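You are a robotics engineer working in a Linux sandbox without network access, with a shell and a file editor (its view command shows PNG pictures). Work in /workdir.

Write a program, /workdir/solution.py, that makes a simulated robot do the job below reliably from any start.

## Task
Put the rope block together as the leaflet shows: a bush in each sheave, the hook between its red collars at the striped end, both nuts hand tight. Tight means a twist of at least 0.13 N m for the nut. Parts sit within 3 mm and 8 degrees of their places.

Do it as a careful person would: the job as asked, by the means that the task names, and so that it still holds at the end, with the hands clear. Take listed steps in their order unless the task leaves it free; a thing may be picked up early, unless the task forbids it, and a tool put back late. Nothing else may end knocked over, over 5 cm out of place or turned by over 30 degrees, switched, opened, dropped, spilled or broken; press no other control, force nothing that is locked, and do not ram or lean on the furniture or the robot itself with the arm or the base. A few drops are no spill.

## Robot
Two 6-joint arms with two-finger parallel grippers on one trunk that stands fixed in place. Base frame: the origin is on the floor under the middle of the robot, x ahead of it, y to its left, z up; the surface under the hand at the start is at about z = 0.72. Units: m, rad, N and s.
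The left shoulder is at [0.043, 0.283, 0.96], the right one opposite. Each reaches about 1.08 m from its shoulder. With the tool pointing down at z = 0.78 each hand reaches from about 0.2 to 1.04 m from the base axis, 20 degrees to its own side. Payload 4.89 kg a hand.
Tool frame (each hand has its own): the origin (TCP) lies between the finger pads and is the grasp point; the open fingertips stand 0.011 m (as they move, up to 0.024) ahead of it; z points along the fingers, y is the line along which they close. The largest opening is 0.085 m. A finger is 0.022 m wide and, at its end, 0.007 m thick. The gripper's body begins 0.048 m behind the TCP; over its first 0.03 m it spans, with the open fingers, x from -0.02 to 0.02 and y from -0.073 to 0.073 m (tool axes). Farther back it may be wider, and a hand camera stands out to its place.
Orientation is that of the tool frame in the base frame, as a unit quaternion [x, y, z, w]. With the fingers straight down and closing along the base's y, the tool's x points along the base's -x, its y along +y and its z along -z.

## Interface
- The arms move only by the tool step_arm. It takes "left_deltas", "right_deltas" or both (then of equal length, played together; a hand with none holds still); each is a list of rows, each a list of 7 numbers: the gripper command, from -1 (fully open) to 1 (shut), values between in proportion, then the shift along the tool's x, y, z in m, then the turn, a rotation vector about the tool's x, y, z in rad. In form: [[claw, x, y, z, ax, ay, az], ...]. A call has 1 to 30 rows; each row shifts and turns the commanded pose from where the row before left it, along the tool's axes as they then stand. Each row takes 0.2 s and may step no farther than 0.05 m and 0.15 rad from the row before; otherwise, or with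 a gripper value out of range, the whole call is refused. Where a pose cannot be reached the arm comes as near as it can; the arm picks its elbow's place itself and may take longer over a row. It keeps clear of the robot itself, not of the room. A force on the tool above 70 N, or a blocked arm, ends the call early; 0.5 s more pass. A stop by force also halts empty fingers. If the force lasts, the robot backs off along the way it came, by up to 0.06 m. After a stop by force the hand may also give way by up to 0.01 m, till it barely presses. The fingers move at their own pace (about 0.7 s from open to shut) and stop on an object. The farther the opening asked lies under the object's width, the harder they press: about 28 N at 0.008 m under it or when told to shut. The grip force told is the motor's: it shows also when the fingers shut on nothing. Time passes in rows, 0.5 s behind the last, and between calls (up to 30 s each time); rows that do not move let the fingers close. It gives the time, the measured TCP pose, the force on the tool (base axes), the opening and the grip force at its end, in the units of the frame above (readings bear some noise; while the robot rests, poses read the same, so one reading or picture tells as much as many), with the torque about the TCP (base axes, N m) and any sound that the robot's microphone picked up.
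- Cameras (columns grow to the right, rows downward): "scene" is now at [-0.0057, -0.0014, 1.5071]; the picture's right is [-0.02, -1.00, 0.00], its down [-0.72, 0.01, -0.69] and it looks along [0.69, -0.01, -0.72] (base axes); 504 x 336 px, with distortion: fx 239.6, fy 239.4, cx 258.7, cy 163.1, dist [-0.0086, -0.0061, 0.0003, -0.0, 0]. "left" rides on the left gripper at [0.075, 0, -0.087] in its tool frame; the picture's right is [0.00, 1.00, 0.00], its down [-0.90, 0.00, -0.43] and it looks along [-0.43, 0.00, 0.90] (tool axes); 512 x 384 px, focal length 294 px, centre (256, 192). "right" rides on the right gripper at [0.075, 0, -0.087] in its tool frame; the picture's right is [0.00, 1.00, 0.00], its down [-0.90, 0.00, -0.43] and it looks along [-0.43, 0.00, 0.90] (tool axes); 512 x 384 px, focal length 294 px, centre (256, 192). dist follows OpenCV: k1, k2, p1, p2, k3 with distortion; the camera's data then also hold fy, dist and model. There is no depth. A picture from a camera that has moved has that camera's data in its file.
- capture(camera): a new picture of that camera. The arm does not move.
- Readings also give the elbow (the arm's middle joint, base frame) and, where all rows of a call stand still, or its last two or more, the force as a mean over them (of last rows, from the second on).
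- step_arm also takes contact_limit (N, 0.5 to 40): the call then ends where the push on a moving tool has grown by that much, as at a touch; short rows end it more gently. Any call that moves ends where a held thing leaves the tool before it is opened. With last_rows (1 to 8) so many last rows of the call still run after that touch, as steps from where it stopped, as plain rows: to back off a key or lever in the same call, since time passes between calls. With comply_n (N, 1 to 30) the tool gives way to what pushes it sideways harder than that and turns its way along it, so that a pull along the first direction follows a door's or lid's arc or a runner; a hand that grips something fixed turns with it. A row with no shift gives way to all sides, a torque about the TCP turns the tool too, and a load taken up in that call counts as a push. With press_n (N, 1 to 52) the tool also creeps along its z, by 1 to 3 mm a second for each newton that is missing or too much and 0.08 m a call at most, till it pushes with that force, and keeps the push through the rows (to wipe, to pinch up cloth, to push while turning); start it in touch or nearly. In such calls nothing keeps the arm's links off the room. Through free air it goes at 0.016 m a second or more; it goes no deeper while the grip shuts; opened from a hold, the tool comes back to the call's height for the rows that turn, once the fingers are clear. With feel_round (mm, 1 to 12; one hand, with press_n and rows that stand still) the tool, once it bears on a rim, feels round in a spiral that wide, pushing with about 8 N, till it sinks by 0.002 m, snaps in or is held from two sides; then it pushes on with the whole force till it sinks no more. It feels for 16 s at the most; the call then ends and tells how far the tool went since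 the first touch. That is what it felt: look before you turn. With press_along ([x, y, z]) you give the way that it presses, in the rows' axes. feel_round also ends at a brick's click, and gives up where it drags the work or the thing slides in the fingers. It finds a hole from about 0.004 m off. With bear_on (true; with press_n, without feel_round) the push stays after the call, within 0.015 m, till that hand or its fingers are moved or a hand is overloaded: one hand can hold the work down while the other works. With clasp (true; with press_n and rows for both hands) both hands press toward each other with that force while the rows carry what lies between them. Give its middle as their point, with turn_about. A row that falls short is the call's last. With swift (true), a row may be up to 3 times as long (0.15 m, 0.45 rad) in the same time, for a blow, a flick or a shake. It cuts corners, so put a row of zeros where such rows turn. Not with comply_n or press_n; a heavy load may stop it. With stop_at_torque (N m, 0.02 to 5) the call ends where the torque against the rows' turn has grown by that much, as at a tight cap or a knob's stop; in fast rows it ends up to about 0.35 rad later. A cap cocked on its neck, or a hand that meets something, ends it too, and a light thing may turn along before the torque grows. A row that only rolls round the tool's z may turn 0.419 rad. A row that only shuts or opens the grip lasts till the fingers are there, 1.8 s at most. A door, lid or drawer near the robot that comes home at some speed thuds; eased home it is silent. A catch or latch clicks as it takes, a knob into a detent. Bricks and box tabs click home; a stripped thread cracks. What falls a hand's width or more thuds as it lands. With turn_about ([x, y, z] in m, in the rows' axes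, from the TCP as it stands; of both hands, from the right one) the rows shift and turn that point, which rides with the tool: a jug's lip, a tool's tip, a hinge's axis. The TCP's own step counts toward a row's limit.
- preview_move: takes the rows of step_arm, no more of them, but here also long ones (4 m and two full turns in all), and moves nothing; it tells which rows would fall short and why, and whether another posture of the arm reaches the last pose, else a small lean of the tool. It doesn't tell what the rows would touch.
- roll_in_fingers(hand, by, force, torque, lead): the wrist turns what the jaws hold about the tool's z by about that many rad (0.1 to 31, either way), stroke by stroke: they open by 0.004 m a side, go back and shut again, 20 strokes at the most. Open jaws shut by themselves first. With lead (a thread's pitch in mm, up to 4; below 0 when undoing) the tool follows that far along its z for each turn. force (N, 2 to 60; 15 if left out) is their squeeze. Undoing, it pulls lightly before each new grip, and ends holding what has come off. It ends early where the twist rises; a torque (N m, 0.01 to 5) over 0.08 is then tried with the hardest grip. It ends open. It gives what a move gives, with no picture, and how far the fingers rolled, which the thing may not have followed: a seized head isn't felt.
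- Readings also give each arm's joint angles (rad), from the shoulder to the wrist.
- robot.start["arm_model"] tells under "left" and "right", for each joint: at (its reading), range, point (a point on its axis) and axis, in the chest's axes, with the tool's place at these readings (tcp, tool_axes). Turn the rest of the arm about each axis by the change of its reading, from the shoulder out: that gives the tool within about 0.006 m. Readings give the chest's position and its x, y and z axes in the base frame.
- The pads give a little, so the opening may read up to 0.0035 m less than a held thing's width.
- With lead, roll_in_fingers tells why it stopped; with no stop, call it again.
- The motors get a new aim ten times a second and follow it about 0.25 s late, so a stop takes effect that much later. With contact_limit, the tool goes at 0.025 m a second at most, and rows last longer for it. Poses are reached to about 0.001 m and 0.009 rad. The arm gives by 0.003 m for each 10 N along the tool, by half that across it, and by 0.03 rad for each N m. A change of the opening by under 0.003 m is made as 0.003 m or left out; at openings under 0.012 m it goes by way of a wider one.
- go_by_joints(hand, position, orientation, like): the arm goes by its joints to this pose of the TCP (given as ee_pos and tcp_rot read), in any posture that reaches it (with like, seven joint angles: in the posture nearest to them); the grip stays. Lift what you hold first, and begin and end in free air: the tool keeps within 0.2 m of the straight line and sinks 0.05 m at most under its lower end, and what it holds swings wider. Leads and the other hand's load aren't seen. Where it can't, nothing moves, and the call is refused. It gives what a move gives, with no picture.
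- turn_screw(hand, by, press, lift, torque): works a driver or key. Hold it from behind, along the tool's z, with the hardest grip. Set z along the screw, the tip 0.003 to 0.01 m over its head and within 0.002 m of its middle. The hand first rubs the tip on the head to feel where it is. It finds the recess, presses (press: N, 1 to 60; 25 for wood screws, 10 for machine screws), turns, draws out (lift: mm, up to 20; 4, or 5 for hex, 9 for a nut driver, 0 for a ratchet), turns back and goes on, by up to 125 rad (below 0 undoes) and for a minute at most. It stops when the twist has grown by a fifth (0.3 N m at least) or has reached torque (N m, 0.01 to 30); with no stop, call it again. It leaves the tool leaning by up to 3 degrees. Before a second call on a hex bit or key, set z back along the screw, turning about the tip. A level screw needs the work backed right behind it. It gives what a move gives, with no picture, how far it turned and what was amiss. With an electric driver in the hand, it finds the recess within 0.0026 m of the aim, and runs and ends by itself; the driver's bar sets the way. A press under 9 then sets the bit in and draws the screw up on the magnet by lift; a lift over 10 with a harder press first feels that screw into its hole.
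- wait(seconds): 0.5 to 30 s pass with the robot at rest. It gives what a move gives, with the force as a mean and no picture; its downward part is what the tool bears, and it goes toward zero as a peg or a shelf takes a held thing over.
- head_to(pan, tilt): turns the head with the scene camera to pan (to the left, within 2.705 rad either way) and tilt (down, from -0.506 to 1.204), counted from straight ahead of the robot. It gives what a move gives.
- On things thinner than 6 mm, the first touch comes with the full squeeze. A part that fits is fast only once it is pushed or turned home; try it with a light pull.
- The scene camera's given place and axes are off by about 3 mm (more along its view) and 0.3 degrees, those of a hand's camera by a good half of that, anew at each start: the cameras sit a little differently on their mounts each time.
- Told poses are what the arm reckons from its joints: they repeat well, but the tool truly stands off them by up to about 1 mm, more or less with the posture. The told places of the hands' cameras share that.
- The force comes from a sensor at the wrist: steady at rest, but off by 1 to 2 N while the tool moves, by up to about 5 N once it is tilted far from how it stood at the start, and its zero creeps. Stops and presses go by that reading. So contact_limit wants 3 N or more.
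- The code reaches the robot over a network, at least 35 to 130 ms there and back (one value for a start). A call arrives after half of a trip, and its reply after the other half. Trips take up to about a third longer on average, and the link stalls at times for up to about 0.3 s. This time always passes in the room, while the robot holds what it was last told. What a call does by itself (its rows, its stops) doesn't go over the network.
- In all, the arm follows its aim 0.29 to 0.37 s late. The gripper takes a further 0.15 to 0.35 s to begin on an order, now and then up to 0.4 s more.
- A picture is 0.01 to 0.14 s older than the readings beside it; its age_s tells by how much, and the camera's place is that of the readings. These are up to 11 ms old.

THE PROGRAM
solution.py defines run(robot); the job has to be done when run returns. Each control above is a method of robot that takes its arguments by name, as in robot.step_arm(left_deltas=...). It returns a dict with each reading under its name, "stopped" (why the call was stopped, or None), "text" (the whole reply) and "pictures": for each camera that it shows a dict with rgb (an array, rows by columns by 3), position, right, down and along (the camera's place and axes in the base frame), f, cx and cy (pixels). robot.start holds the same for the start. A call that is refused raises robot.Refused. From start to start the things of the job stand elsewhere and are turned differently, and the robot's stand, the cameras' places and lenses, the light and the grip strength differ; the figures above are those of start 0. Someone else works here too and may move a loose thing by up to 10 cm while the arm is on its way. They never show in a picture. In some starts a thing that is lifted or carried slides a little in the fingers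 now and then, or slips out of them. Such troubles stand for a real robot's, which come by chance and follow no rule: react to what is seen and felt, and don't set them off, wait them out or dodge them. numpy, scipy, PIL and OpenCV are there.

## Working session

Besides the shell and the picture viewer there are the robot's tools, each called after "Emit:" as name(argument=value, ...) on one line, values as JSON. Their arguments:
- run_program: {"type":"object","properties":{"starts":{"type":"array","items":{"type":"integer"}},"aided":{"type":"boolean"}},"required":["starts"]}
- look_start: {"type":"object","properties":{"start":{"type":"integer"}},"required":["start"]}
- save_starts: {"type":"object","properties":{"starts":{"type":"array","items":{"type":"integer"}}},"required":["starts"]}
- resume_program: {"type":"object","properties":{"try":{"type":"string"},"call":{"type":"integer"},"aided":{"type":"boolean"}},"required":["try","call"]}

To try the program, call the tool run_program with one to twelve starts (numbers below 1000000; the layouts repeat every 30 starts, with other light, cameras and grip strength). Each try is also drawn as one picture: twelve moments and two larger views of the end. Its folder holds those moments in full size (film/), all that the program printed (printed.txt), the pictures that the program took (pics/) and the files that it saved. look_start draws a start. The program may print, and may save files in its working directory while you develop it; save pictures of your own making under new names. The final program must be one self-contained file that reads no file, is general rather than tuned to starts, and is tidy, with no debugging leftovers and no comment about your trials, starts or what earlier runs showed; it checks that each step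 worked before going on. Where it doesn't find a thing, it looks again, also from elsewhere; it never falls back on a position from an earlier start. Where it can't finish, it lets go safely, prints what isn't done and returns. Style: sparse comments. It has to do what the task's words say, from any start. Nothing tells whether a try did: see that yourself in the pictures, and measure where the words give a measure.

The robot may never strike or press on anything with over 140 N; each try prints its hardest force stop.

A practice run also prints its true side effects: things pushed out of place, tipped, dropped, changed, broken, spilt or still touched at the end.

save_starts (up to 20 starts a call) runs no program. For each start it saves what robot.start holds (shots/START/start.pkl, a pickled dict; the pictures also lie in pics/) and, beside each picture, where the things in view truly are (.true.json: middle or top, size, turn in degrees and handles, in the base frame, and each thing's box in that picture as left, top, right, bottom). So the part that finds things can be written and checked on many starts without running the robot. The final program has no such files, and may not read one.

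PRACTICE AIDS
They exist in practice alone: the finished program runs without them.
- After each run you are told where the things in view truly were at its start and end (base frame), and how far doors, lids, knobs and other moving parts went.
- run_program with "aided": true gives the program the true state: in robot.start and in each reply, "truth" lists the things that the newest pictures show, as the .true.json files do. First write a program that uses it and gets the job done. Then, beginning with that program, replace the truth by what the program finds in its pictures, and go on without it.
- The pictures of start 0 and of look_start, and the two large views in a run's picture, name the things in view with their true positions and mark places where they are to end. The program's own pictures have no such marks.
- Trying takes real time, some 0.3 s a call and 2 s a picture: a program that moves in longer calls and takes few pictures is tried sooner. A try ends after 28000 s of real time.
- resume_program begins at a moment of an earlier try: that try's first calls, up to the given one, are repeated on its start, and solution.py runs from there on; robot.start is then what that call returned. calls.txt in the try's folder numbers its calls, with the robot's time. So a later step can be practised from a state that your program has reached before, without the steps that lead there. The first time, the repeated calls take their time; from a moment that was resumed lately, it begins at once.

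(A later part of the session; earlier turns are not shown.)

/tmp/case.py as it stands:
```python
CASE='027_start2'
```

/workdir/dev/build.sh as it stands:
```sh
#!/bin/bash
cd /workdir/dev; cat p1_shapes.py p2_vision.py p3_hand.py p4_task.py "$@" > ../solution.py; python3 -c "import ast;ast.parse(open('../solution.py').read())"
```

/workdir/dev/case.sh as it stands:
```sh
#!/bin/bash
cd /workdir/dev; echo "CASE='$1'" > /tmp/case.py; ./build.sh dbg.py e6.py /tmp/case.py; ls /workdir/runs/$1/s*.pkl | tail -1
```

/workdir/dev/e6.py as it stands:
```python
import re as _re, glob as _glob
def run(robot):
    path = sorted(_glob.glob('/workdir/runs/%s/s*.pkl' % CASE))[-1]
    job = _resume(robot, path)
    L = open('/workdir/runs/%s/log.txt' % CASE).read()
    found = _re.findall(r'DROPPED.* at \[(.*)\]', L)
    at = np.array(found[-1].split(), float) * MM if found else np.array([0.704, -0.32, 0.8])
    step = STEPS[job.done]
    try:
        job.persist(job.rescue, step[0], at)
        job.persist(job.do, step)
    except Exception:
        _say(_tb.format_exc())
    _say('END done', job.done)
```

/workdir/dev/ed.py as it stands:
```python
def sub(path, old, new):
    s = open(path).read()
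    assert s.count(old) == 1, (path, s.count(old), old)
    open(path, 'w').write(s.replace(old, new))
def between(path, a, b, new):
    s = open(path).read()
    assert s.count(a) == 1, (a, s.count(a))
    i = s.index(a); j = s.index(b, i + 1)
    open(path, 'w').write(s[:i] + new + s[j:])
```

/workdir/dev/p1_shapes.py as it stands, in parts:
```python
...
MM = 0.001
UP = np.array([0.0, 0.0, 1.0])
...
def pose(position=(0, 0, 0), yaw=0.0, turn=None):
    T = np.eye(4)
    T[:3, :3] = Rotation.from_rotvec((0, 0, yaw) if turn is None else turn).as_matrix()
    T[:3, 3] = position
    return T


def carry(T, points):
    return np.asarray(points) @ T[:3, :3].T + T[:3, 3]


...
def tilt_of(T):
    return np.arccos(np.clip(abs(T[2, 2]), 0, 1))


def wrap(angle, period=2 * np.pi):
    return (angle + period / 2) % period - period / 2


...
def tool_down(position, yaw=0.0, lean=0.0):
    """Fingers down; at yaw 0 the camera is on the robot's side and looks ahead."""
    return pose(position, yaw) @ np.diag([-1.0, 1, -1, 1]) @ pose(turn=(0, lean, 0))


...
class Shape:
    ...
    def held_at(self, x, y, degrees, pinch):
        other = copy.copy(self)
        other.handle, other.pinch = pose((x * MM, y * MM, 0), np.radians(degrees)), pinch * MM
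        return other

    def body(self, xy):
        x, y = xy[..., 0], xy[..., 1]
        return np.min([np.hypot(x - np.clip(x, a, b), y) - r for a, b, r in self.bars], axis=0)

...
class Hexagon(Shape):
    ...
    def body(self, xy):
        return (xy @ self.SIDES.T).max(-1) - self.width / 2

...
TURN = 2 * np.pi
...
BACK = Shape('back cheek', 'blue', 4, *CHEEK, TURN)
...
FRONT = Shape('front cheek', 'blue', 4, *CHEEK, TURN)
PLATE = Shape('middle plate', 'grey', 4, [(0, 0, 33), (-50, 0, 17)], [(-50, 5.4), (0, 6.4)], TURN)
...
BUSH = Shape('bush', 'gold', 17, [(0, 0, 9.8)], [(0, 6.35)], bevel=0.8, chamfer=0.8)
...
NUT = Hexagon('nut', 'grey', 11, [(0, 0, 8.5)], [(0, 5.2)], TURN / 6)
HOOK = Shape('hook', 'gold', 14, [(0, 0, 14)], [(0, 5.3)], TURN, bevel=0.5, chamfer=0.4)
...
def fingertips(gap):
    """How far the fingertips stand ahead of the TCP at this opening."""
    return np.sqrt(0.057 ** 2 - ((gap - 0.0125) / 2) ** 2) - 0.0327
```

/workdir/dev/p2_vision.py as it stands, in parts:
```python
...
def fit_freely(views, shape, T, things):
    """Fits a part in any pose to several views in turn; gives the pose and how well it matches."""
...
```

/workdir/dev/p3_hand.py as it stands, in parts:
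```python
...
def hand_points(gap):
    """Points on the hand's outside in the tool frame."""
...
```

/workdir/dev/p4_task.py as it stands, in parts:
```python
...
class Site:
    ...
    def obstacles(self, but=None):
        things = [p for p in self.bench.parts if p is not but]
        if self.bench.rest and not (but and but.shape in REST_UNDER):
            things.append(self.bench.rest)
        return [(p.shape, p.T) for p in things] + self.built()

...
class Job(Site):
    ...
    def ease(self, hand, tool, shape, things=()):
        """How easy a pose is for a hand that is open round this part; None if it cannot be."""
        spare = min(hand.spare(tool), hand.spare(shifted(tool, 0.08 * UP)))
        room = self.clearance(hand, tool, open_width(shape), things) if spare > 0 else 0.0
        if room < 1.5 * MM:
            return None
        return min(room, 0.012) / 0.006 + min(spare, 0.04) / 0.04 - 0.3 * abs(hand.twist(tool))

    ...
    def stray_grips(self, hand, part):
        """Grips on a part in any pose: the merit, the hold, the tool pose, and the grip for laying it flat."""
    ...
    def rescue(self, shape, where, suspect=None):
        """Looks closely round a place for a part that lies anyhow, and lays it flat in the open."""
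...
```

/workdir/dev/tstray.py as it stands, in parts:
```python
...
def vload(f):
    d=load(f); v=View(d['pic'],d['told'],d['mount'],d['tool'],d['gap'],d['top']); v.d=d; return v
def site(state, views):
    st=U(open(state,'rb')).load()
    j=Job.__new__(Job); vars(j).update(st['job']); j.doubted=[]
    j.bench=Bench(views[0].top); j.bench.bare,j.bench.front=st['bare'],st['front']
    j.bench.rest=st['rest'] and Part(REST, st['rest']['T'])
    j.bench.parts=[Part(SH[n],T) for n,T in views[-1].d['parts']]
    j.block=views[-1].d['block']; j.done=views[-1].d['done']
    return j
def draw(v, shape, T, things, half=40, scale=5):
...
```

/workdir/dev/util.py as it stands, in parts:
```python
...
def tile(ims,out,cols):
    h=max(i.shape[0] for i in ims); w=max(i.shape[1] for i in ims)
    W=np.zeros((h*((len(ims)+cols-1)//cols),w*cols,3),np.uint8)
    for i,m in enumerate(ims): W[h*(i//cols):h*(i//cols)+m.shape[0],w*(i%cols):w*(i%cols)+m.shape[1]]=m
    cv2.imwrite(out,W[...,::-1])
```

Emit:
resume_program(try="027_start2", call=220, aided=true)

```text
start 2: the program ran to its end; ended at 784 s after 139 calls; force stops 0; side effects: none; picture: runs/031_start2/film.png
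truly, at the start (base frame, m): back cheek middle [0.661, -0.145, 0.75], turned -5.0 degrees; middle plate middle [0.727, 0.198, 0.736], turned -120.0 degrees; front cheek middle [0.803, 0.131, 0.736], turned -120.0 degrees; sheave middle [0.596, 0.097, 0.728], turned -90.0 degrees; bronze bush middle [0.603, -0.218, 0.728], turned -118.0 degrees; long spacer middle [0.711, -0.032, 0.728], turned 75.0 degrees; hook collar middle [0.721, -0.213, 0.726], turned -89.0 degrees; sheave middle [0.629, 0.283, 0.728], turned -89.0 degrees; bronze bush middle [0.663, -0.257, 0.728], turned -144.0 degrees; long spacer middle [0.631, 0.033, 0.728], turned -18.0 degrees; hook collar middle [0.738, -0.289, 0.726], turned -90.0 degrees; hook middle [0.809, -0.237, 0.727], turned -86.0 degrees; nut middle [0.622, -0.408, 0.725], turned 90.0 degrees; nut middle [0.615, -0.305, 0.725], turned -136.0 degrees; plate rest middle [0.765, 0.164, 0.727], turned -120.0 degrees
truly, at the end (base frame, m): back cheek middle [0.661, -0.145, 0.75], turned -5.0 degrees; middle plate middle [0.686, -0.099, 0.732], turned -69.0 degrees; front cheek middle [0.803, 0.131, 0.736], turned -120.0 degrees; sheave middle [0.596, 0.097, 0.728], turned -90.0 degrees; bronze bush middle [0.603, -0.218, 0.728], turned -118.0 degrees; long spacer middle [0.603, -0.14, 0.732], turned 55.0 degrees; hook collar middle [0.721, -0.213, 0.726], turned -89.0 degrees; sheave middle [0.653, -0.145, 0.732], turned -72.0 degrees; bronze bush middle [0.653, -0.145, 0.732], turned -169.0 degrees; long spacer middle [0.631, 0.033, 0.728], turned -18.0 degrees; hook collar middle [0.72, -0.15, 0.73], turned -94.0 degrees; hook middle [0.809, -0.237, 0.727], turned -86.0 degrees; nut middle [0.622, -0.408, 0.725], turned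 90.0 degrees; nut middle [0.615, -0.305, 0.725], turned -136.0 degrees; pan ring middle [0.785, 0.595, 0.724], turned -90.0 degrees; leg holder middle [0.735, 0.73, 0.738], turned -90.0 degrees
.] False
[289] stray middle plate score 0.81 at [ 685.6 -100.2  731.8] tilt 21 ('err', array([-0.4, -1.2, -0.2]), 'tilt', 21) [283, 285, 287, 289] cpu 14
[289] Looking again: the middle plate is out of reach.
[291] rescue middle plate [ 674. -201.  832.] False
[299] stray middle plate score 0.83 at [ 685.7 -100.3  731.8] tilt 21 ('err', array([-0.3, -1.3, -0.2]), 'tilt', 21) [293, 295, 297, 299] cpu 15
[299] Looking again: the middle plate is out of reach.
[301] rescue middle plate [ 674. -201.  832.] False
[309] stray middle plate score 0.82 at [ 685.7 -100.2  732.2] tilt 21 ('err', array([-0.3, -1.2,  0.2]), 'tilt', 21) [303, 305, 307, 309] cpu 15
[309] Looking again: the middle plate is out of reach.
[311] rescue middle plate [ 674. -201.  832.] False
[319] stray middle plate score 0.81 at [ 685.8 -100.4  732. ] tilt 21 ('err', array([-0.2, -1.4,  0. ]), 'tilt', 21) [313, 315, 317, 319] cpu 15
[319] Looking again: the middle plate is out of reach.
[321] rescue middle plate [ 674. -201.  832.] False
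[329] stray middle plate score 0.81 at [ 685.8 -100.   731.8] tilt 21 ('err', array([-0.2, -1. , -0.2]), 'tilt', 21) [323, 325, 327, 329] cpu 16
[329] Looking again: the middle plate is out of reach.
[331] rescue middle plate [ 674. -201.  832.] False
[339] stray middle plate score 0.82 at [ 685.7 -100.4  732. ] tilt 21 ('err', array([-0.3, -1.4, -0. ]), 'tilt', 21) [333, 335, 337, 339] cpu 16
[339] Looking again: the middle plate is out of reach.
[341] rescue middle plate [ 674. -201.  832.] False
[349] stray middle plate score 0.83 at [ 685.4 -100.3  732.3] tilt 21 ('err', array([-0.6, -1.3,  0.3]), 'tilt', 21) [343, 345, 347, 349] cpu 15
[349] Looking again: the middle plate is out of reach.
[351] rescue middle plate [ 674. -201.  832.] False
[359] stray middle plate score 0.82 at [ 685.9 -100.4  731.7] tilt 21 ('err', array([-0.1, -1.4, -0.3]), 'tilt', 21) [353, 355, 357, 359] cpu 14
[359] [359] Traceback (most recent call last):
  File "solution.py", line 1943, in run
    job.persist(job.rescue, step[0], at)
    ~~~~~~~~~~~^^^^^^^^^^^^^^^^^^^^^^^^^
  File "solution.py", line 1773, in persist
    raise trouble
  File "solution.py", line 1770, in persist
    return action(*arguments)
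  File "solution.py", line 1862, in new
    try: out = old(self, *a, **k)
               ~~~^^^^^^^^^^^^^^^
  File "solution.py", line 1505, in rescue
    raise Trouble(f'the {shape.name} is out of reach')
<run_path>.Trouble: the middle plate is out of reach

[359] END done 4
```

```bash
cd /workdir/dev; python3 tstray.py 031_start2 027_start2
```

```text
middle plate score 0.82 tilt 21 at [ 685.66 -100.29  732.  ] ('err', array([-0.34, -1.29, -0.  ]), 'tilt', 21) 14s
```

View /workdir/dev/a.png

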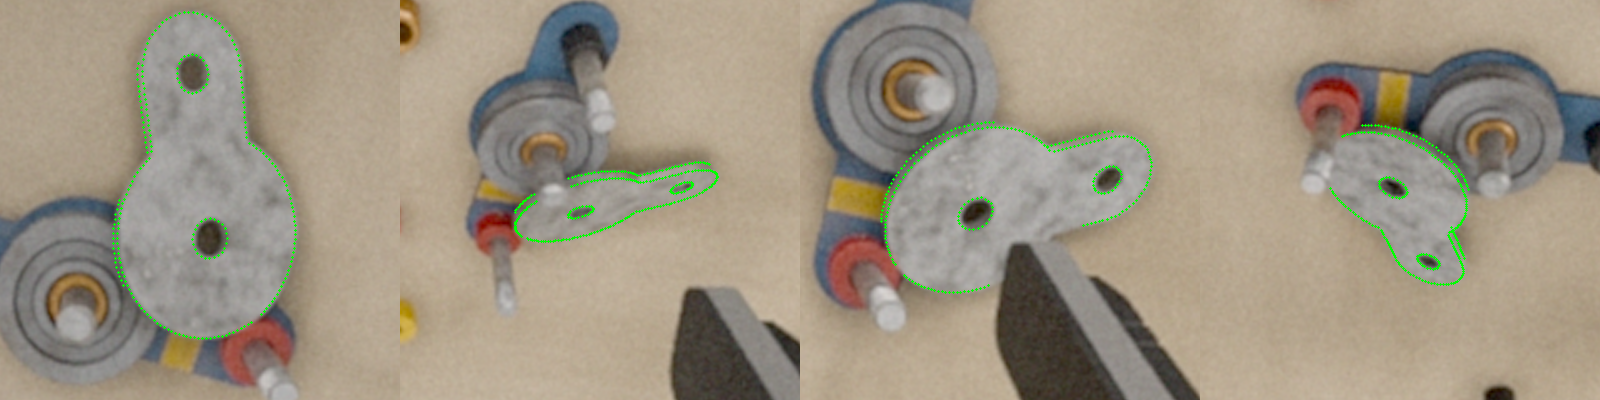

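```bash
cd /workdir/dev; cat > /tmp/edit2.py <<'EOF'
from ed import *
between('p1_shapes.py', '    def held_at(', '    def body(self, xy):\n        x, y', '''    def held_at(self, handle, pinch):
        other = copy.copy(self)
        other.handle, other.pinch = handle, pinch
        return other

''')
between('p1_shapes.py', '# Other places to grip', 'for _shape in (BACK,', '''# Other places to grip a part where there is no room at its handle, each with its width.
OTHER_HOLDS = {shape: [(pose((x * MM, y * MM, 0), yaw), width * MM) for x, y, yaw, width in holds] for shape, holds in (
    (PLATE, [(-46, 0, 0, 34)]), (FRONT, [(-46, 0, 0, 34), (50, 0, 0, 34)]), (NUT, [(0, 0, 0, 19.6)]),
    (HOOK, [(0, 0, 0, 28), (66, 20.9, 0, 13.4), (87, 0, TURN / 4, 13.8)]))}
''')
between('p4_task.py', '    def stray_grips(', '    def rescue(', '''    def stray_grips(self, hand, part):
        """Grips on a part in any pose: the merit, the hold, the tool pose, and the grip for laying it flat."""
        shape, things = part.shape, [*self.obstacles(), (part.shape, part.T)]
        holds = [(shape.handle, shape.pinch), *OTHER_HOLDS.get(shape, ())]
        turns = np.arange(0, TURN - 0.01, min(shape.period, TURN / 2) or TURN / 48)
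        for (handle, width), turn, lean in itertools.product(holds, turns, (0.0, 0.25, -0.25, 0.45, -0.45)):
            middle = handle @ pose(shape.height / 2 * UP, turn)
            across = (part.T @ middle)[:3, 1]
            if abs(across[2]) > 0.5:
                continue
            hold = shape.held_at(handle, width * np.hypot(*across[:2]))
            low = (part.T @ middle)[:3, 3] - UP * abs(across[2]) * width / 2
            for depth in np.array([8, 6, 4, 2, 1]) * MM:
                back = pose((0, 0, depth - fingertips(hold.pinch)))
                tool = tool_down(low, np.arctan2(-across[0], across[1]), -lean) @ back
                if carry(tool, hand_points(hold.pinch))[:, 2].min() < hand.table - 0.5 * MM:
                    continue
                if (merit := self.ease(hand, tool, hold, things)) is not None:
                    axis = tool[:3, :3].T @ part.T[:3, 2]
                    needed = wrap(np.arctan2(-axis[0], -axis[2]), np.pi)
                    possible = np.clip(needed, -0.7, 0.45)
                    merit += 200 * depth - 4 * abs(needed - possible) - 0.5 * abs(lean) - 5 * abs(across[2])
                    merit -= handle is not shape.handle
                    yield merit, hold, tool, middle @ tool_down((0, 0, 0), 0, -possible) @ back
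                    break

''')
EOF
PYTHONPATH=. python3 /tmp/edit2.py; ./case.sh 027_start2; sed -i 's/job.persist(job.rescue, step\[0\], at)/job.rescue(step[0], at)/' e6.py; ./case.sh 027_start2
```

```text
/workdir/runs/027_start2/s0220.pkl
/workdir/runs/027_start2/s0220.pkl
```

Emit:
resume_program(try="027_start2", call=220, aided=true)

```text
start 2: the program ran to its end; ended at 457 s after 55 calls; force stops 0; side effects: none; picture: runs/032_start2/film.png
truly, at the start (base frame, m): back cheek middle [0.661, -0.145, 0.75], turned -5.0 degrees; middle plate middle [0.727, 0.198, 0.736], turned -120.0 degrees; front cheek middle [0.803, 0.131, 0.736], turned -120.0 degrees; sheave middle [0.596, 0.097, 0.728], turned -90.0 degrees; bronze bush middle [0.603, -0.218, 0.728], turned -118.0 degrees; long spacer middle [0.711, -0.032, 0.728], turned 75.0 degrees; hook collar middle [0.721, -0.213, 0.726], turned -89.0 degrees; sheave middle [0.629, 0.283, 0.728], turned -89.0 degrees; bronze bush middle [0.663, -0.257, 0.728], turned -144.0 degrees; long spacer middle [0.631, 0.033, 0.728], turned -18.0 degrees; hook collar middle [0.738, -0.289, 0.726], turned -90.0 degrees; hook middle [0.809, -0.237, 0.727], turned -86.0 degrees; nut middle [0.622, -0.408, 0.725], turned 90.0 degrees; nut middle [0.615, -0.305, 0.725], turned -136.0 degrees; plate rest middle [0.765, 0.164, 0.727], turned -120.0 degrees
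truly, at the end (base frame, m): back cheek middle [0.661, -0.145, 0.75], turned -5.0 degrees; middle plate middle [0.636, -0.143, 0.743], turned -5.0 degrees; front cheek middle [0.803, 0.131, 0.736], turned -120.0 degrees; sheave middle [0.596, 0.097, 0.728], turned -90.0 degrees; bronze bush middle [0.603, -0.218, 0.728], turned -118.0 degrees; long spacer middle [0.603, -0.14, 0.732], turned 55.0 degrees; hook collar middle [0.721, -0.213, 0.726], turned -89.0 degrees; sheave middle [0.653, -0.145, 0.732], turned -72.0 degrees; bronze bush middle [0.653, -0.145, 0.732], turned -169.0 degrees; long spacer middle [0.631, 0.033, 0.728], turned -18.0 degrees; hook collar middle [0.72, -0.15, 0.73], turned -93.0 degrees; hook middle [0.809, -0.237, 0.727], turned -86.0 degrees; nut middle [0.615, -0.305, 0.725], turned -136.0 degrees; plate rest middle [0.765, 0.164, 0.727], turned -120.0 degrees; pan ring middle [0.785, 0.595, 0.724], turned -90.0 degrees; leaflet middle [1.058, 0.026, 0.853], turned -80.0 degrees
[220] rescue middle plate [ 674. -201.  832.] False
[229] stray middle plate score 0.81 at [ 685.8 -100.1  732. ] tilt 21 ('err', array([-0.2, -1.1, -0. ]), 'tilt', 21) [223, 225, 227, 229] cpu 15
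[275] END done 5
```

```bash
cd /workdir; cut -c1-200 $(ls -d runs/*_start2 | tail -1)/log.txt | head -14; dev/case.sh 027_start3
```

```text
[220 341s] rescue middle plate [ 674. -201.  832.] False
[229 358s] stray middle plate score 0.81 at [ 685.8 -100.1  732. ] tilt 21 ('err', array([-0.2, -1.1, -0. ]), 'tilt', 21) [223, 225, 227, 229] cpu 15
[233 387s]   lower False left 0.7 xy [ 0.28 -0.01] [0.1, 0.8, 0.4]
[234 388s] put_down left middle plate [638. -42. 720.] tool lean 0.00 -> 0.13 gap 0.0332
[237 397s]   lower False left 0.9 xy [-0.19 -0.04] [0.0, 0.3, -1.5]
[238 399s]   lower True left 7.8 xy [-0.09 -0.34] [0.9, 1.0, -1.6]
[243 406s] === step 4 middle plate
[245 409s]   block OK back cheek m0.80 s0.48 c0.00 at [ 653.8 -145.5  719.9] -4.7 err [ 0.8 -1.1 -0.1] tilt 0 dyaw 0.3
[245 409s]   on_pin NO middle plate m0.30 s0.91 c0.45 at [ 652.5 -147.1  747.4] -4.6 err [ 13.5 -99.7  26.9] tilt 0 dyaw -20.6 off [-1.24 -1.69  6.53] tilt 1.6 swing 0.2
[245 409s] take middle plate right [639. -42. 720.] twist -5 spare 0.222
[248 417s]   refit middle plate m0.99 s1.00 c1.00 at [638.5 -41.8 719.8] 16.4 err [ 0.2 -0.5 -0.2] tilt 0 dyaw 0.4
[250 424s]   lower False left -0.1 xy [-0.15  0.3 ] [-0.3, 0.2, -0.3]
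[251 424s]   refit middle plate m0.99 s1.00 c1.00 at [638.5 -41.6 719.9] 16.3 err [ 0.2 -0.3 -0.1] tilt 0 dyaw 0.3
[252 426s]   lower False left 0.1 xy [-0.05 -0.3 ] [0.2, -0.2, -0.5]
/workdir/runs/027_start3/s0387.pkl
```

Emit:
resume_program(try="027_start3", call=387, aided=true)

```text
start 3: the program ran to its end; ended at 809 s after 94 calls; force stops 0; side effects: none; picture: runs/033_start3/film.png
truly, at the start (base frame, m): back cheek middle [0.691, -0.163, 0.75], turned 178.0 degrees; middle plate middle [0.721, 0.194, 0.736], turned -100.0 degrees; front cheek middle [0.816, 0.157, 0.736], turned -100.0 degrees; sheave middle [0.633, -0.028, 0.728], turned -62.0 degrees; bronze bush middle [0.573, -0.166, 0.728], turned -81.0 degrees; long spacer middle [0.818, -0.051, 0.728], turned 1.0 degrees; hook collar middle [0.809, -0.169, 0.726], turned -88.0 degrees; sheave middle [0.613, 0.248, 0.728], turned -94.0 degrees; bronze bush middle [0.736, -0.335, 0.728], turned -117.0 degrees; long spacer middle [0.842, -0.099, 0.728], turned 128.0 degrees; hook collar middle [0.858, -0.186, 0.726], turned -78.0 degrees; hook middle [0.82, -0.291, 0.727], turned -88.0 degrees; nut middle [0.584, -0.246, 0.725], turned 10.0 degrees; nut middle [0.713, -0.236, 0.725], turned -66.0 degrees; plate rest middle [0.768, 0.175, 0.727], turned -100.0 degrees
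truly, at the end (base frame, m): back cheek middle [0.691, -0.163, 0.75], turned 178.0 degrees; middle plate middle [0.716, -0.164, 0.743], turned 178.0 degrees; front cheek middle [0.816, 0.157, 0.736], turned -100.0 degrees; sheave middle [0.699, -0.163, 0.732], turned -94.0 degrees; long spacer middle [0.818, -0.051, 0.728], turned 1.0 degrees; sheave middle [0.613, 0.248, 0.728], turned -94.0 degrees; bronze bush middle [0.736, -0.335, 0.728], turned -117.0 degrees; long spacer middle [0.748, -0.165, 0.732], turned 112.0 degrees; hook collar middle [0.633, -0.162, 0.757], turned -84.0 degrees; hook middle [0.59, -0.161, 0.74], turned 178.0 degrees; nut middle [0.584, -0.246, 0.725], turned 10.0 degrees; nut middle [0.713, -0.236, 0.725], turned -66.0 degrees; plate rest middle [0.768, 0.175, 0.727], turned -100.0 degrees; leaflet middle [1.036, -0.15, 0.853], turned -105.0 degrees; stove leg middle [0.732, 0.745, 0.808], turned -90.0 degrees; pan ring middle [0.785, 0.595, 0.724], turned -90.0 degrees
[387] rescue collar [ 704. -320.  800.] False
[399] Looking again: the collar is not where it was.
[421] rescue collar [ 710. -325.  720.] True
[429] stray collar score 0.69 at [ 704.6 -319.8  730.4] tilt 89 ('err', array([ 0.6,  0.2, -0.6]), 'tilt', 90) [423, 425, 427, 429] cpu 9
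[451] Looking again: the collar slipped out of the fingers.
[481] END done 7
```

```bash
cd /workdir; cut -c1-200 runs/033_start3/log.txt | head -50; dev/case.sh 027_start4
```

```text
[387 636s] rescue collar [ 704. -320.  800.] False
[395 651s] === step 6 collar
[397 655s]   block OK back cheek m0.78 s0.55 c0.00 at [ 698.9 -163.5  719.8] 178.3 err [-0.1 -0.3 -0.2] tilt 0 dyaw 0.3
[397 655s]   on_pin NO collar m0.40 s0.87 c0.00 at [ 631.6 -161.7  760.1] 178.3 err [-1.4  0.3 36.1] tilt 0 off [ 1.35  0.11 10.29] tilt 0.6 swing -0.0
[397 655s] take collar right [ 710. -321.  720.] twist -12 spare 0.255
[399 657s] TROUBLE the collar is not where it was
[399 657s]   refit collar m0.46 s1.00 c0.92 at [ 704.3 -319.6  719.7] -0.0 err [ 0.3  0.4 -5.3] tilt 90
[399 657s]   gap 0.0851
[401 659s] === step 6 collar
[403 662s]   block OK back cheek m0.78 s0.55 c0.00 at [ 699.1 -163.5  719.8] 178.3 err [ 0.1 -0.3 -0.2] tilt 0 dyaw 0.3
[403 662s]   on_pin NO collar m0.38 s0.86 c0.00 at [ 631.8 -161.7  759.8] 178.3 err [-1.3  0.3 35.8] tilt 0 off [1.36 0.07 9.94] tilt 0.6 swing -0.0
[421 693s] survey () top [ 0.53 -0.05] 0.0 missing [] [('bush', np.float64(0.41), [982.0, -147.0])]
[421 693s] rescue collar [ 710. -325.  720.] True
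[429 707s] stray collar score 0.69 at [ 704.6 -319.8  730.4] tilt 89 ('err', array([ 0.6,  0.2, -0.6]), 'tilt', 90) [423, 425, 427, 429] cpu 9
[432 728s]   lower False left -0.3 xy [0.11 0.01] [0.9, -0.9, -1.4]
[433 730s] put_down right collar [628.   6. 720.] tool lean 0.45 -> 0.70 gap 0.0241
[436 740s]   lower False left -0.8 xy [0.17 0.18] [-3.2, 0.1, 0.9]
[437 742s]   lower True left 7.1 xy [-0.03 -0.12] [-3.0, 0.3, 2.6]
[442 749s] take collar right [632.   8. 720.] twist 4 spare 0.198
[444 752s]   refit collar m0.95 s1.00 c1.00 at [631.8   8.3 719.7] -0.0 err [ 0.8  0.3 -0.3] tilt 180
[446 758s]   lower False left -0.1 xy [-0.15 -0.05] [-0.5, 0.2, 0.2]
[447 758s]   refit collar m0.96 s1.00 c1.00 at [632.    8.2 719.7] -0.0 err [ 1.   0.2 -0.3] tilt 180
[448 760s]   lower False left 0.0 xy [ 0.15 -0.05] [0.0, 0.0, 0.5]
[450 762s]   refit collar m1.00 s0.61 c1.00 at [631.8   7.8 719.7] -0.0 err [ 0.8 -0.2 -0.3] tilt 180
[450 762s]   gap 0.0241
[451 764s]    stopped: stopped in row 4 (right hand): the held thing left the tool; the commanded pose is now the measured one
[451 764s] TROUBLE the collar slipped out of the fingers
[455 768s] === step 6 collar
[457 772s]   block OK back cheek m0.78 s0.55 c0.00 at [ 698.9 -163.3  719.7] 178.3 err [-0.1 -0.1 -0.3] tilt 0 dyaw 0.3
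[457 772s]   on_pin NO collar m0.38 s0.85 c0.00 at [ 632.2 -161.5  758.2] 178.3 err [  -1.8 -154.5   38.2] tilt 180 off [0.72 0.09 8.47] tilt 0.6 swing -0.0
[457 772s] take collar right [634.  -7. 720.] twist 5 spare 0.205
[459 774s]   refit collar m0.95 s1.00 c1.00 at [634.1  -6.7 719.7] -0.0 err [ 0.1  0.3 -0.3] tilt 180
[461 780s]   lower False left 0.0 xy [ 0.06 -0.04] [0.0, 0.0, 0.8]
[462 780s]   refit collar m0.94 s1.00 c1.00 at [634.1  -6.6 719.7] 0.0 err [ 0.1  0.4 -0.3] tilt 180
[463 782s]   lower False left -0.7 xy [ 0.06 -0.14] [0.2, 0.0, 1.0]
[465 784s]   refit collar m0.95 s0.59 c1.00 at [634.1  -6.6 719.7] 0.0 err [ 0.1  0.4 -0.3] tilt 180
[465 784s]   gap 0.0237
[468 788s]   held collar m0.97 s0.59 c1.00 at [ 706.  -243.1  810.3] -31.3 err [ 1.  -0.  -0.7] tilt 180 moved [0.09 0.06 0.  ] tilt 0.3 gap 0.0237
[468 788s]   block OK back cheek m0.73 s0.65 c0.00 at [ 698.4 -163.4  719.7] 178.4 err [-0.6 -0.2 -0.3] tilt 0 dyaw 0.4
[470 792s]   lower False left 0.2 xy [0.8  0.05] [0.3, -0.2, 0.6]
[471 794s]   home [ 1.03 -0.52] -> [-0.17  0.38] dyaw 0.12 n 1
[472 795s]   rest [ 0.2   0.1   0.2  -0.02  0.02  0.03] z 809.0
[473 798s]   lower False left -0.4 xy [0.93 0.64] [0.3, -0.1, 0.2]
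[474 799s]   rest [ 0.1  -0.2  -0.3   0.03 -0.02  0.05] z 801.8
[475 801s]   lower False left -0.4 xy [1.03 0.44] [0.3, 0.2, 0.3]
[476 803s]   lower True left 1.5 xy [0.93 0.24] [0.1, 0.2, 2.2]
[481 809s]   block OK back cheek m0.77 s0.55 c0.00 at [ 698.8 -163.5  719.5] 178.4 err [-0.2 -0.2 -0.5] tilt 0 dyaw 0.4
[481 809s]   on_pin YES collar m0.84 s0.80 c1.00 at [ 633.4 -161.6  749.4] 178.4 err [ 0.1  0.4 -1.6] tilt 175 off [-0.58  0.03 -0.08] tilt 2.7 swing -0.0
[481 809s] END done 7
/workdir/runs/027_start4/s0232.pkl
```

Emit:
resume_program(try="027_start4", call=232, aided=true)

```text
start 4: the program ran to its end; ended at 462 s after 48 calls; force stops 0; side effects: none; picture: runs/034_start4/film.png
truly, at the start (base frame, m): back cheek middle [0.683, -0.061, 0.75], turned -59.0 degrees; middle plate middle [0.762, 0.302, 0.736], turned -101.0 degrees; front cheek middle [0.857, 0.264, 0.736], turned -101.0 degrees; sheave middle [0.7, 0.169, 0.728], turned 17.0 degrees; bronze bush middle [0.637, -0.193, 0.728], turned -71.0 degrees; long spacer middle [0.555, -0.191, 0.728], turned -54.0 degrees; hook collar middle [0.786, -0.157, 0.726], turned -108.0 degrees; sheave middle [0.605, 0.185, 0.728], turned -103.0 degrees; bronze bush middle [0.587, -0.146, 0.728], turned -121.0 degrees; long spacer middle [0.796, 0.082, 0.728], turned -78.0 degrees; hook collar middle [0.683, -0.172, 0.726], turned -82.0 degrees; hook middle [0.814, -0.272, 0.727], turned 90.0 degrees; nut middle [0.643, -0.341, 0.725], turned -62.0 degrees; nut middle [0.61, -0.289, 0.725], turned -57.0 degrees; plate rest middle [0.809, 0.282, 0.727], turned -101.0 degrees; leaflet middle [1.031, -0.066, 0.853], turned -70.0 degrees
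truly, at the end (base frame, m): back cheek middle [0.683, -0.06, 0.75], turned -59.0 degrees; middle plate middle [0.67, -0.039, 0.743], turned -59.0 degrees; bronze bush middle [0.637, -0.193, 0.728], turned -71.0 degrees; long spacer middle [0.555, -0.191, 0.728], turned -54.0 degrees; hook collar middle [0.713, -0.11, 0.757], turned -161.0 degrees; hook collar middle [0.713, -0.11, 0.73], turned -156.0 degrees; hook middle [0.736, -0.145, 0.74], turned -59.0 degrees; nut middle [0.643, -0.341, 0.725], turned -62.0 degrees; nut middle [0.61, -0.289, 0.725], turned -57.0 degrees; leaflet middle [1.031, -0.066, 0.853], turned -70.0 degrees
[232] rescue collar [742. -63. 835.] False
[241] stray collar score 0.69 at [763.7 -40.8 730.1] tilt 90 ('err', array([ 0.7,  0.2, -0.9]), 'tilt', 90) [235, 237, 239, 241] cpu 8
[280] END done 7
```

```bash
cd /workdir; dev/case.sh 027_start5
```

```text
/workdir/runs/027_start5/s0444.pkl
```

Emit:
resume_program(try="027_start5", call=444, aided=true)

```text
start 5: the program ran to its end; ended at 873 s after 60 calls; force stops 0; side effects: none; picture: runs/035_start5/film.png
truly, at the start (base frame, m): back cheek middle [0.669, 0.004, 0.75], turned 117.0 degrees; middle plate middle [0.726, 0.173, 0.736], turned -88.0 degrees; front cheek middle [0.826, 0.157, 0.736], turned -88.0 degrees; sheave middle [0.75, 0.304, 0.728], turned -107.0 degrees; bronze bush middle [0.713, -0.175, 0.728], turned -105.0 degrees; long spacer middle [0.858, 0.042, 0.728], turned 164.0 degrees; hook collar middle [0.843, -0.011, 0.726], turned -78.0 degrees; sheave middle [0.666, 0.321, 0.728], turned -82.0 degrees; bronze bush middle [0.569, -0.205, 0.728], turned -118.0 degrees; long spacer middle [0.884, -0.169, 0.728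], turned 80.0 degrees; hook collar middle [0.65, -0.151, 0.726], turned -116.0 degrees; hook middle [0.8, -0.155, 0.727], turned -110.0 degrees; nut middle [0.682, -0.296, 0.725], turned -118.0 degrees; nut middle [0.751, -0.251, 0.725], turned -128.0 degrees; plate rest middle [0.776, 0.164, 0.727], turned -88.0 degrees
truly, at the end (base frame, m): back cheek middle [0.669, 0.004, 0.75], turned 117.0 degrees; middle plate middle [0.68, -0.018, 0.743], turned 117.0 degrees; front cheek middle [0.669, 0.004, 0.765], turned 117.0 degrees; hook middle [0.621, 0.092, 0.74], turned 118.0 degrees; nut middle [0.682, -0.296, 0.725], turned -118.0 degrees; nut middle [0.751, -0.251, 0.725], turned -128.0 degrees; plate rest middle [0.776, 0.164, 0.727], turned -88.0 degrees; leaflet middle [1.052, 0.054, 0.853], turned -99.0 degrees
[444] rescue front cheek [632. -40. 833.] False
[454] shift front cheek
[454] rescue front cheek [619. -63. 720.] True
[462] stray front cheek score 0.96 at [612.9 -57.6 721.8] tilt 0 ('err', array([-0.1, -0.6, -0.2]), 'tilt', 180) [456, 458, 460, 462] cpu 19
[504] END done 11
```

```bash
cd /workdir; cut -c1-200 runs/035_start5/log.txt | sed -n 1,14p; dev/case.sh 027_start7
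```

```text
[444 745s] rescue front cheek [632. -40. 833.] False
[452 763s] === step 10 front cheek
[454 770s]   block OK back cheek m0.69 s0.22 c0.00 at [672.5  -3.5 719.7] 117.7 err [-0.3 -0.4 -0.3] tilt 0 dyaw 0.7
[454 770s]   on_pin NO front cheek m0.22 s0.87 c0.02 at [671.1  -2.6 762.5] 116.6 err [54.5 61.6 42.4] tilt 180 dyaw -17.4 off [1.39 0.81 0.81] tilt 0.5 swing -1.2
[454 770s] shift front cheek
[454 770s] rescue front cheek [619. -63. 720.] True
[462 783s] stray front cheek score 0.96 at [612.9 -57.6 721.8] tilt 0 ('err', array([-0.1, -0.6, -0.2]), 'tilt', 180) [456, 458, 460, 462] cpu 19
[467 817s]   lower False left -0.1 xy [0.05 0.11] [-0.8, -0.8, 1.1]
[468 819s] put_down left front cheek [595. -79. 719.] tool lean 0.00 -> 0.00 gap 0.034
[471 826s]   lower False left -0.1 xy [ 0.   -0.08] [0.3, -0.5, -1.2]
[472 829s]   lower True left 1.4 xy [0.1  0.02] [0.2, -0.3, 0.1]
[477 835s] take front cheek left [594. -79. 718.] twist 0 spare 0.181
[479 838s]   refit front cheek m0.98 s1.00 c1.00 at [594.1 -78.9 719.2] 147.5 err [-0.7  0.4 -0.8] tilt 180 dyaw -0.5
[481 843s]   lower False left 0.5 xy [-0.05  0.01] [-0.5, -0.3, 1.1]
/workdir/runs/027_start7/s0297.pkl
```

Emit:
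resume_program(try="027_start7", call=297, aided=true)

```text
start 7: the program ran to its end; ended at 496 s after 9 calls; force stops 0; side effects: none; picture: runs/036_start7/film.png
truly, at the start (base frame, m): back cheek middle [0.732, -0.003, 0.75], turned -92.0 degrees; middle plate middle [0.712, 0.274, 0.736], turned -82.0 degrees; front cheek middle [0.814, 0.268, 0.736], turned -82.0 degrees; sheave middle [0.67, 0.144, 0.728], turned 19.0 degrees; bronze bush middle [0.712, -0.183, 0.728], turned -76.0 degrees; long spacer middle [0.669, -0.107, 0.728], turned -50.0 degrees; hook collar middle [0.838, -0.079, 0.726], turned -116.0 degrees; sheave middle [0.608, 0.309, 0.728], turned -80.0 degrees; bronze bush middle [0.583, -0.27, 0.728], turned -67.0 degrees; long spacer middle [0.613, -0.007, 0.728], turned -102.0 degrees; hook collar middle [0.694, -0.27, 0.726], turned -76.0 degrees; hook middle [0.811, -0.194, 0.727], turned -100.0 degrees; nut middle [0.628, -0.242, 0.725], turned -94.0 degrees; nut middle [0.698, -0.35, 0.725], turned -123.0 degrees; plate rest middle [0.763, 0.27, 0.727], turned -82.0 degrees; leaflet middle [1.026, -0.076, 0.853], turned -103.0 degrees
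truly, at the end (base frame, m): back cheek middle [0.732, -0.003, 0.75], turned -92.0 degrees; middle plate middle [0.733, 0.022, 0.743], turned -92.0 degrees; front cheek middle [0.799, 0.266, 0.736], turned -83.0 degrees; sheave middle [0.732, 0.005, 0.732], turned 77.0 degrees; bronze bush middle [0.733, 0.032, 0.753], turned -28.0 degrees; sheave middle [0.608, 0.309, 0.728], turned -80.0 degrees; long spacer middle [0.734, 0.055, 0.753], turned -117.0 degrees; hook collar middle [0.73, -0.061, 0.757], turned 44.0 degrees; hook middle [0.73, -0.104, 0.74], turned -92.0 degrees; nut middle [0.628, -0.242, 0.725], turned -94.0 degrees; nut middle [0.698, -0.35, 0.725], turned -123.0 degrees; leaflet middle [1.026, -0.076, 0.853], turned -103.0 degrees; plate rest middle [0.76, 0.269, 0.727], turned -81.0 degrees
[297] rescue bush [734.  30. 837.] False
[306] stray bush score 0.54 at [688.7 238.7 725. ] tilt 44 ('err', array([-44.3, 206.7, -28. ]), 'tilt', 0) [300, 302, 304, 306] cpu 9
[306] [306] Traceback (most recent call last):
  File "solution.py", line 1946, in run
    job.rescue(step[0], at)
    ~~~~~~~~~~^^^^^^^^^^^^^
  File "solution.py", line 1865, in new
    try: out = old(self, *a, **k)
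               ~~~^^^^^^^^^^^^^^^
  File "solution.py", line 1508, in rescue
    raise Trouble(f'the {shape.name} is out of reach')
<run_path>.Trouble: the bush is out of reach

[306] END done 8
```

```bash
cd /workdir; dev/case.sh 027_start8
```

```text
/workdir/runs/027_start8/s0158.pkl
```

Emit:
resume_program(try="027_start8", call=158, aided=true)

```text
start 8: the program ran to its end; ended at 362 s after 53 calls; force stops 0; side effects: none; picture: runs/037_start8/film.png
truly, at the start (base frame, m): back cheek middle [0.631, -0.02, 0.75], turned -115.0 degrees; middle plate middle [0.755, 0.18, 0.736], turned -89.0 degrees; front cheek middle [0.856, 0.162, 0.736], turned -89.0 degrees; sheave middle [0.594, 0.169, 0.728], turned -70.0 degrees; bronze bush middle [0.667, -0.193, 0.728], turned -61.0 degrees; long spacer middle [0.745, -0.389, 0.728], turned -140.0 degrees; hook collar middle [0.745, -0.1, 0.726], turned -63.0 degrees; sheave middle [0.672, 0.296, 0.728], turned -90.0 degrees; bronze bush middle [0.738, -0.287, 0.728], turned -57.0 degrees; long spacer middle [0.788, -0.012, 0.728], turned -65.0 degrees; hook collar middle [0.698, -0.145, 0.726], turned 156.0 degrees; hook middle [0.831, -0.255, 0.727], turned -102.0 degrees; nut middle [0.621, -0.347, 0.725], turned -29.0 degrees; nut middle [0.742, -0.225, 0.725], turned -54.0 degrees; plate rest middle [0.806, 0.17, 0.727], turned -89.0 degrees
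truly, at the end (base frame, m): back cheek middle [0.632, -0.02, 0.75], turned -116.0 degrees; middle plate middle [0.643, 0.003, 0.743], turned -116.0 degrees; front cheek middle [0.856, 0.162, 0.736], turned -89.0 degrees; sheave middle [0.636, -0.013, 0.732], turned -48.0 degrees; bronze bush middle [0.667, -0.193, 0.728], turned -61.0 degrees; hook collar middle [0.606, -0.072, 0.73], turned -14.0 degrees; sheave middle [0.672, 0.296, 0.728], turned -90.0 degrees; bronze bush middle [0.635, -0.012, 0.732], turned 7.0 degrees; long spacer middle [0.657, 0.033, 0.732], turned -16.0 degrees; hook collar middle [0.698, -0.145, 0.726], turned 156.0 degrees; hook middle [0.831, -0.255, 0.727], turned -102.0 degrees; nut middle [0.621, -0.347, 0.725], turned -29.0 degrees; nut middle [0.742, -0.225, 0.725], turned -54.0 degrees; plate rest middle [0.806, 0.17, 0.727], turned -89.0 degrees; stove leg middle [0.677, 0.795, 0.808], turned -90.0 degrees; leaflet middle [1.046, 0.085, 0.853], turned -79.0 degrees
[158] rescue middle plate [552.  -0. 835.] False
[167] stray middle plate score 0.92 at [555.7  14.6 721.8] tilt 1 ('err', array([-0.3,  0.6, -0.2]), 'tilt', 0) [161, 163, 165, 167] cpu 17
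[211] END done 5
```

```bash
cd /workdir; dev/case.sh 027_start29
```

```text
/workdir/runs/027_start29/s0106.pkl
```

Emit:
resume_program(try="027_start29", call=106, aided=true)

```text
start 29: the program ran to its end; ended at 197 s after 8 calls; force stops 0; side effects: none; picture: runs/038_start29/film.png
truly, at the start (base frame, m): back cheek middle [0.744, 0.114, 0.75], turned -124.0 degrees; middle plate middle [0.735, 0.366, 0.736], turned -92.0 degrees; front cheek middle [0.835, 0.342, 0.736], turned -92.0 degrees; sheave middle [0.613, 0.241, 0.728], turned -30.0 degrees; bronze bush middle [0.584, 0.074, 0.728], turned -83.0 degrees; long spacer middle [0.668, -0.24, 0.728], turned -160.0 degrees; hook collar middle [0.706, -0.012, 0.726], turned -127.0 degrees; sheave middle [0.619, 0.41, 0.728], turned 89.0 degrees; bronze bush middle [0.612, 0.007, 0.728], turned -113.0 degrees; long spacer middle [0.886, 0.16, 0.728], turned 80.0 degrees; hook collar middle [0.65, -0.082, 0.726], turned -119.0 degrees; hook middle [0.823, -0.099, 0.727], turned -106.0 degrees; nut middle [0.758, -0.213, 0.725], turned -111.0 degrees; nut middle [0.699, -0.108, 0.725], turned 120.0 degrees; plate rest middle [0.785, 0.353, 0.727], turned -92.0 degrees
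truly, at the end (base frame, m): back cheek middle [0.744, 0.114, 0.75], turned -124.0 degrees; middle plate middle [0.735, 0.366, 0.736], turned -92.0 degrees; front cheek middle [0.835, 0.342, 0.736], turned -92.0 degrees; sheave middle [0.613, 0.241, 0.728], turned -30.0 degrees; bronze bush middle [0.584, 0.074, 0.728], turned -83.0 degrees; long spacer middle [0.668, -0.24, 0.728], turned -160.0 degrees; hook collar middle [0.706, -0.012, 0.726], turned -127.0 degrees; sheave middle [0.619, 0.41, 0.728], turned 89.0 degrees; bronze bush middle [0.749, 0.121, 0.732], turned -55.0 degrees; long spacer middle [0.777, 0.162, 0.732], turned 150.0 degrees; hook collar middle [0.712, 0.066, 0.73], turned -71.0 degrees; hook middle [0.823, -0.099, 0.727], turned -106.0 degrees; nut middle [0.699, -0.108, 0.725], turned 120.0 degrees; leaflet middle [1.02, 0.037, 0.853], turned -91.0 degrees; plate rest middle [0.785, 0.353, 0.727], turned -92.0 degrees
[106] rescue bush [749. 120. 837.] False
[114] stray bush score 0.52 at [800.9 325.7 729.9] tilt 41 ('err', array([ 51.9, 204.7,  -2.1]), 'tilt', 0) [108, 110, 112, 114] cpu 9
[114] [114] Traceback (most recent call last):
  File "solution.py", line 1946, in run
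    job.rescue(step[0], at)
    ~~~~~~~~~~^^^^^^^^^^^^^
  File "solution.py", line 1865, in new
    try: out = old(self, *a, **k)
               ~~~^^^^^^^^^^^^^^^
  File "solution.py", line 1508, in rescue
    raise Trouble(f'the {shape.name} is out of reach')
<run_path>.Trouble: the bush is out of reach

[114] END done 2
```

```bash
cd /workdir/dev; cat > t.py <<'EOF'
import sys
exec(open('tstray.py').read().split("if __name__")[0])
ims=[]
for run_,case,c in (('036_start7','027_start7',(0.733,0.032,0.753)),('038_start29','027_start29',(0.749,0.121,0.732))):
    views=[vload(f) for f in sorted(glob.glob('../runs/%s/v*.pkl'%run_))[:4]]
    j=site(sorted(glob.glob('../runs/%s/s*.pkl'%case))[-1],views)
    T,m=fit_freely(views,BUSH,pose(np.array(c)-UP*0.0085),j.obstacles()); print(m,T[:3,3],tilt_of(T))
    ims+=[draw(v,BUSH,T,j.obstacles()) for v in views]
    ims+=[cv2.resize(np.vstack([v.rgb,np.dstack([v.colours['gold']*255,v.colours['blue']*255,v.colours['grey']*255])]).astype(np.uint8),(266,400)) for v in views]
tile(ims,'a.png',4)
EOF
python3 t.py
```

```text
0.9898091139637422 [0.73 0.03 0.74] 0.005186905726233033
0.9051595458000465 [0.75 0.12 0.72] 0.06866747972313955
```

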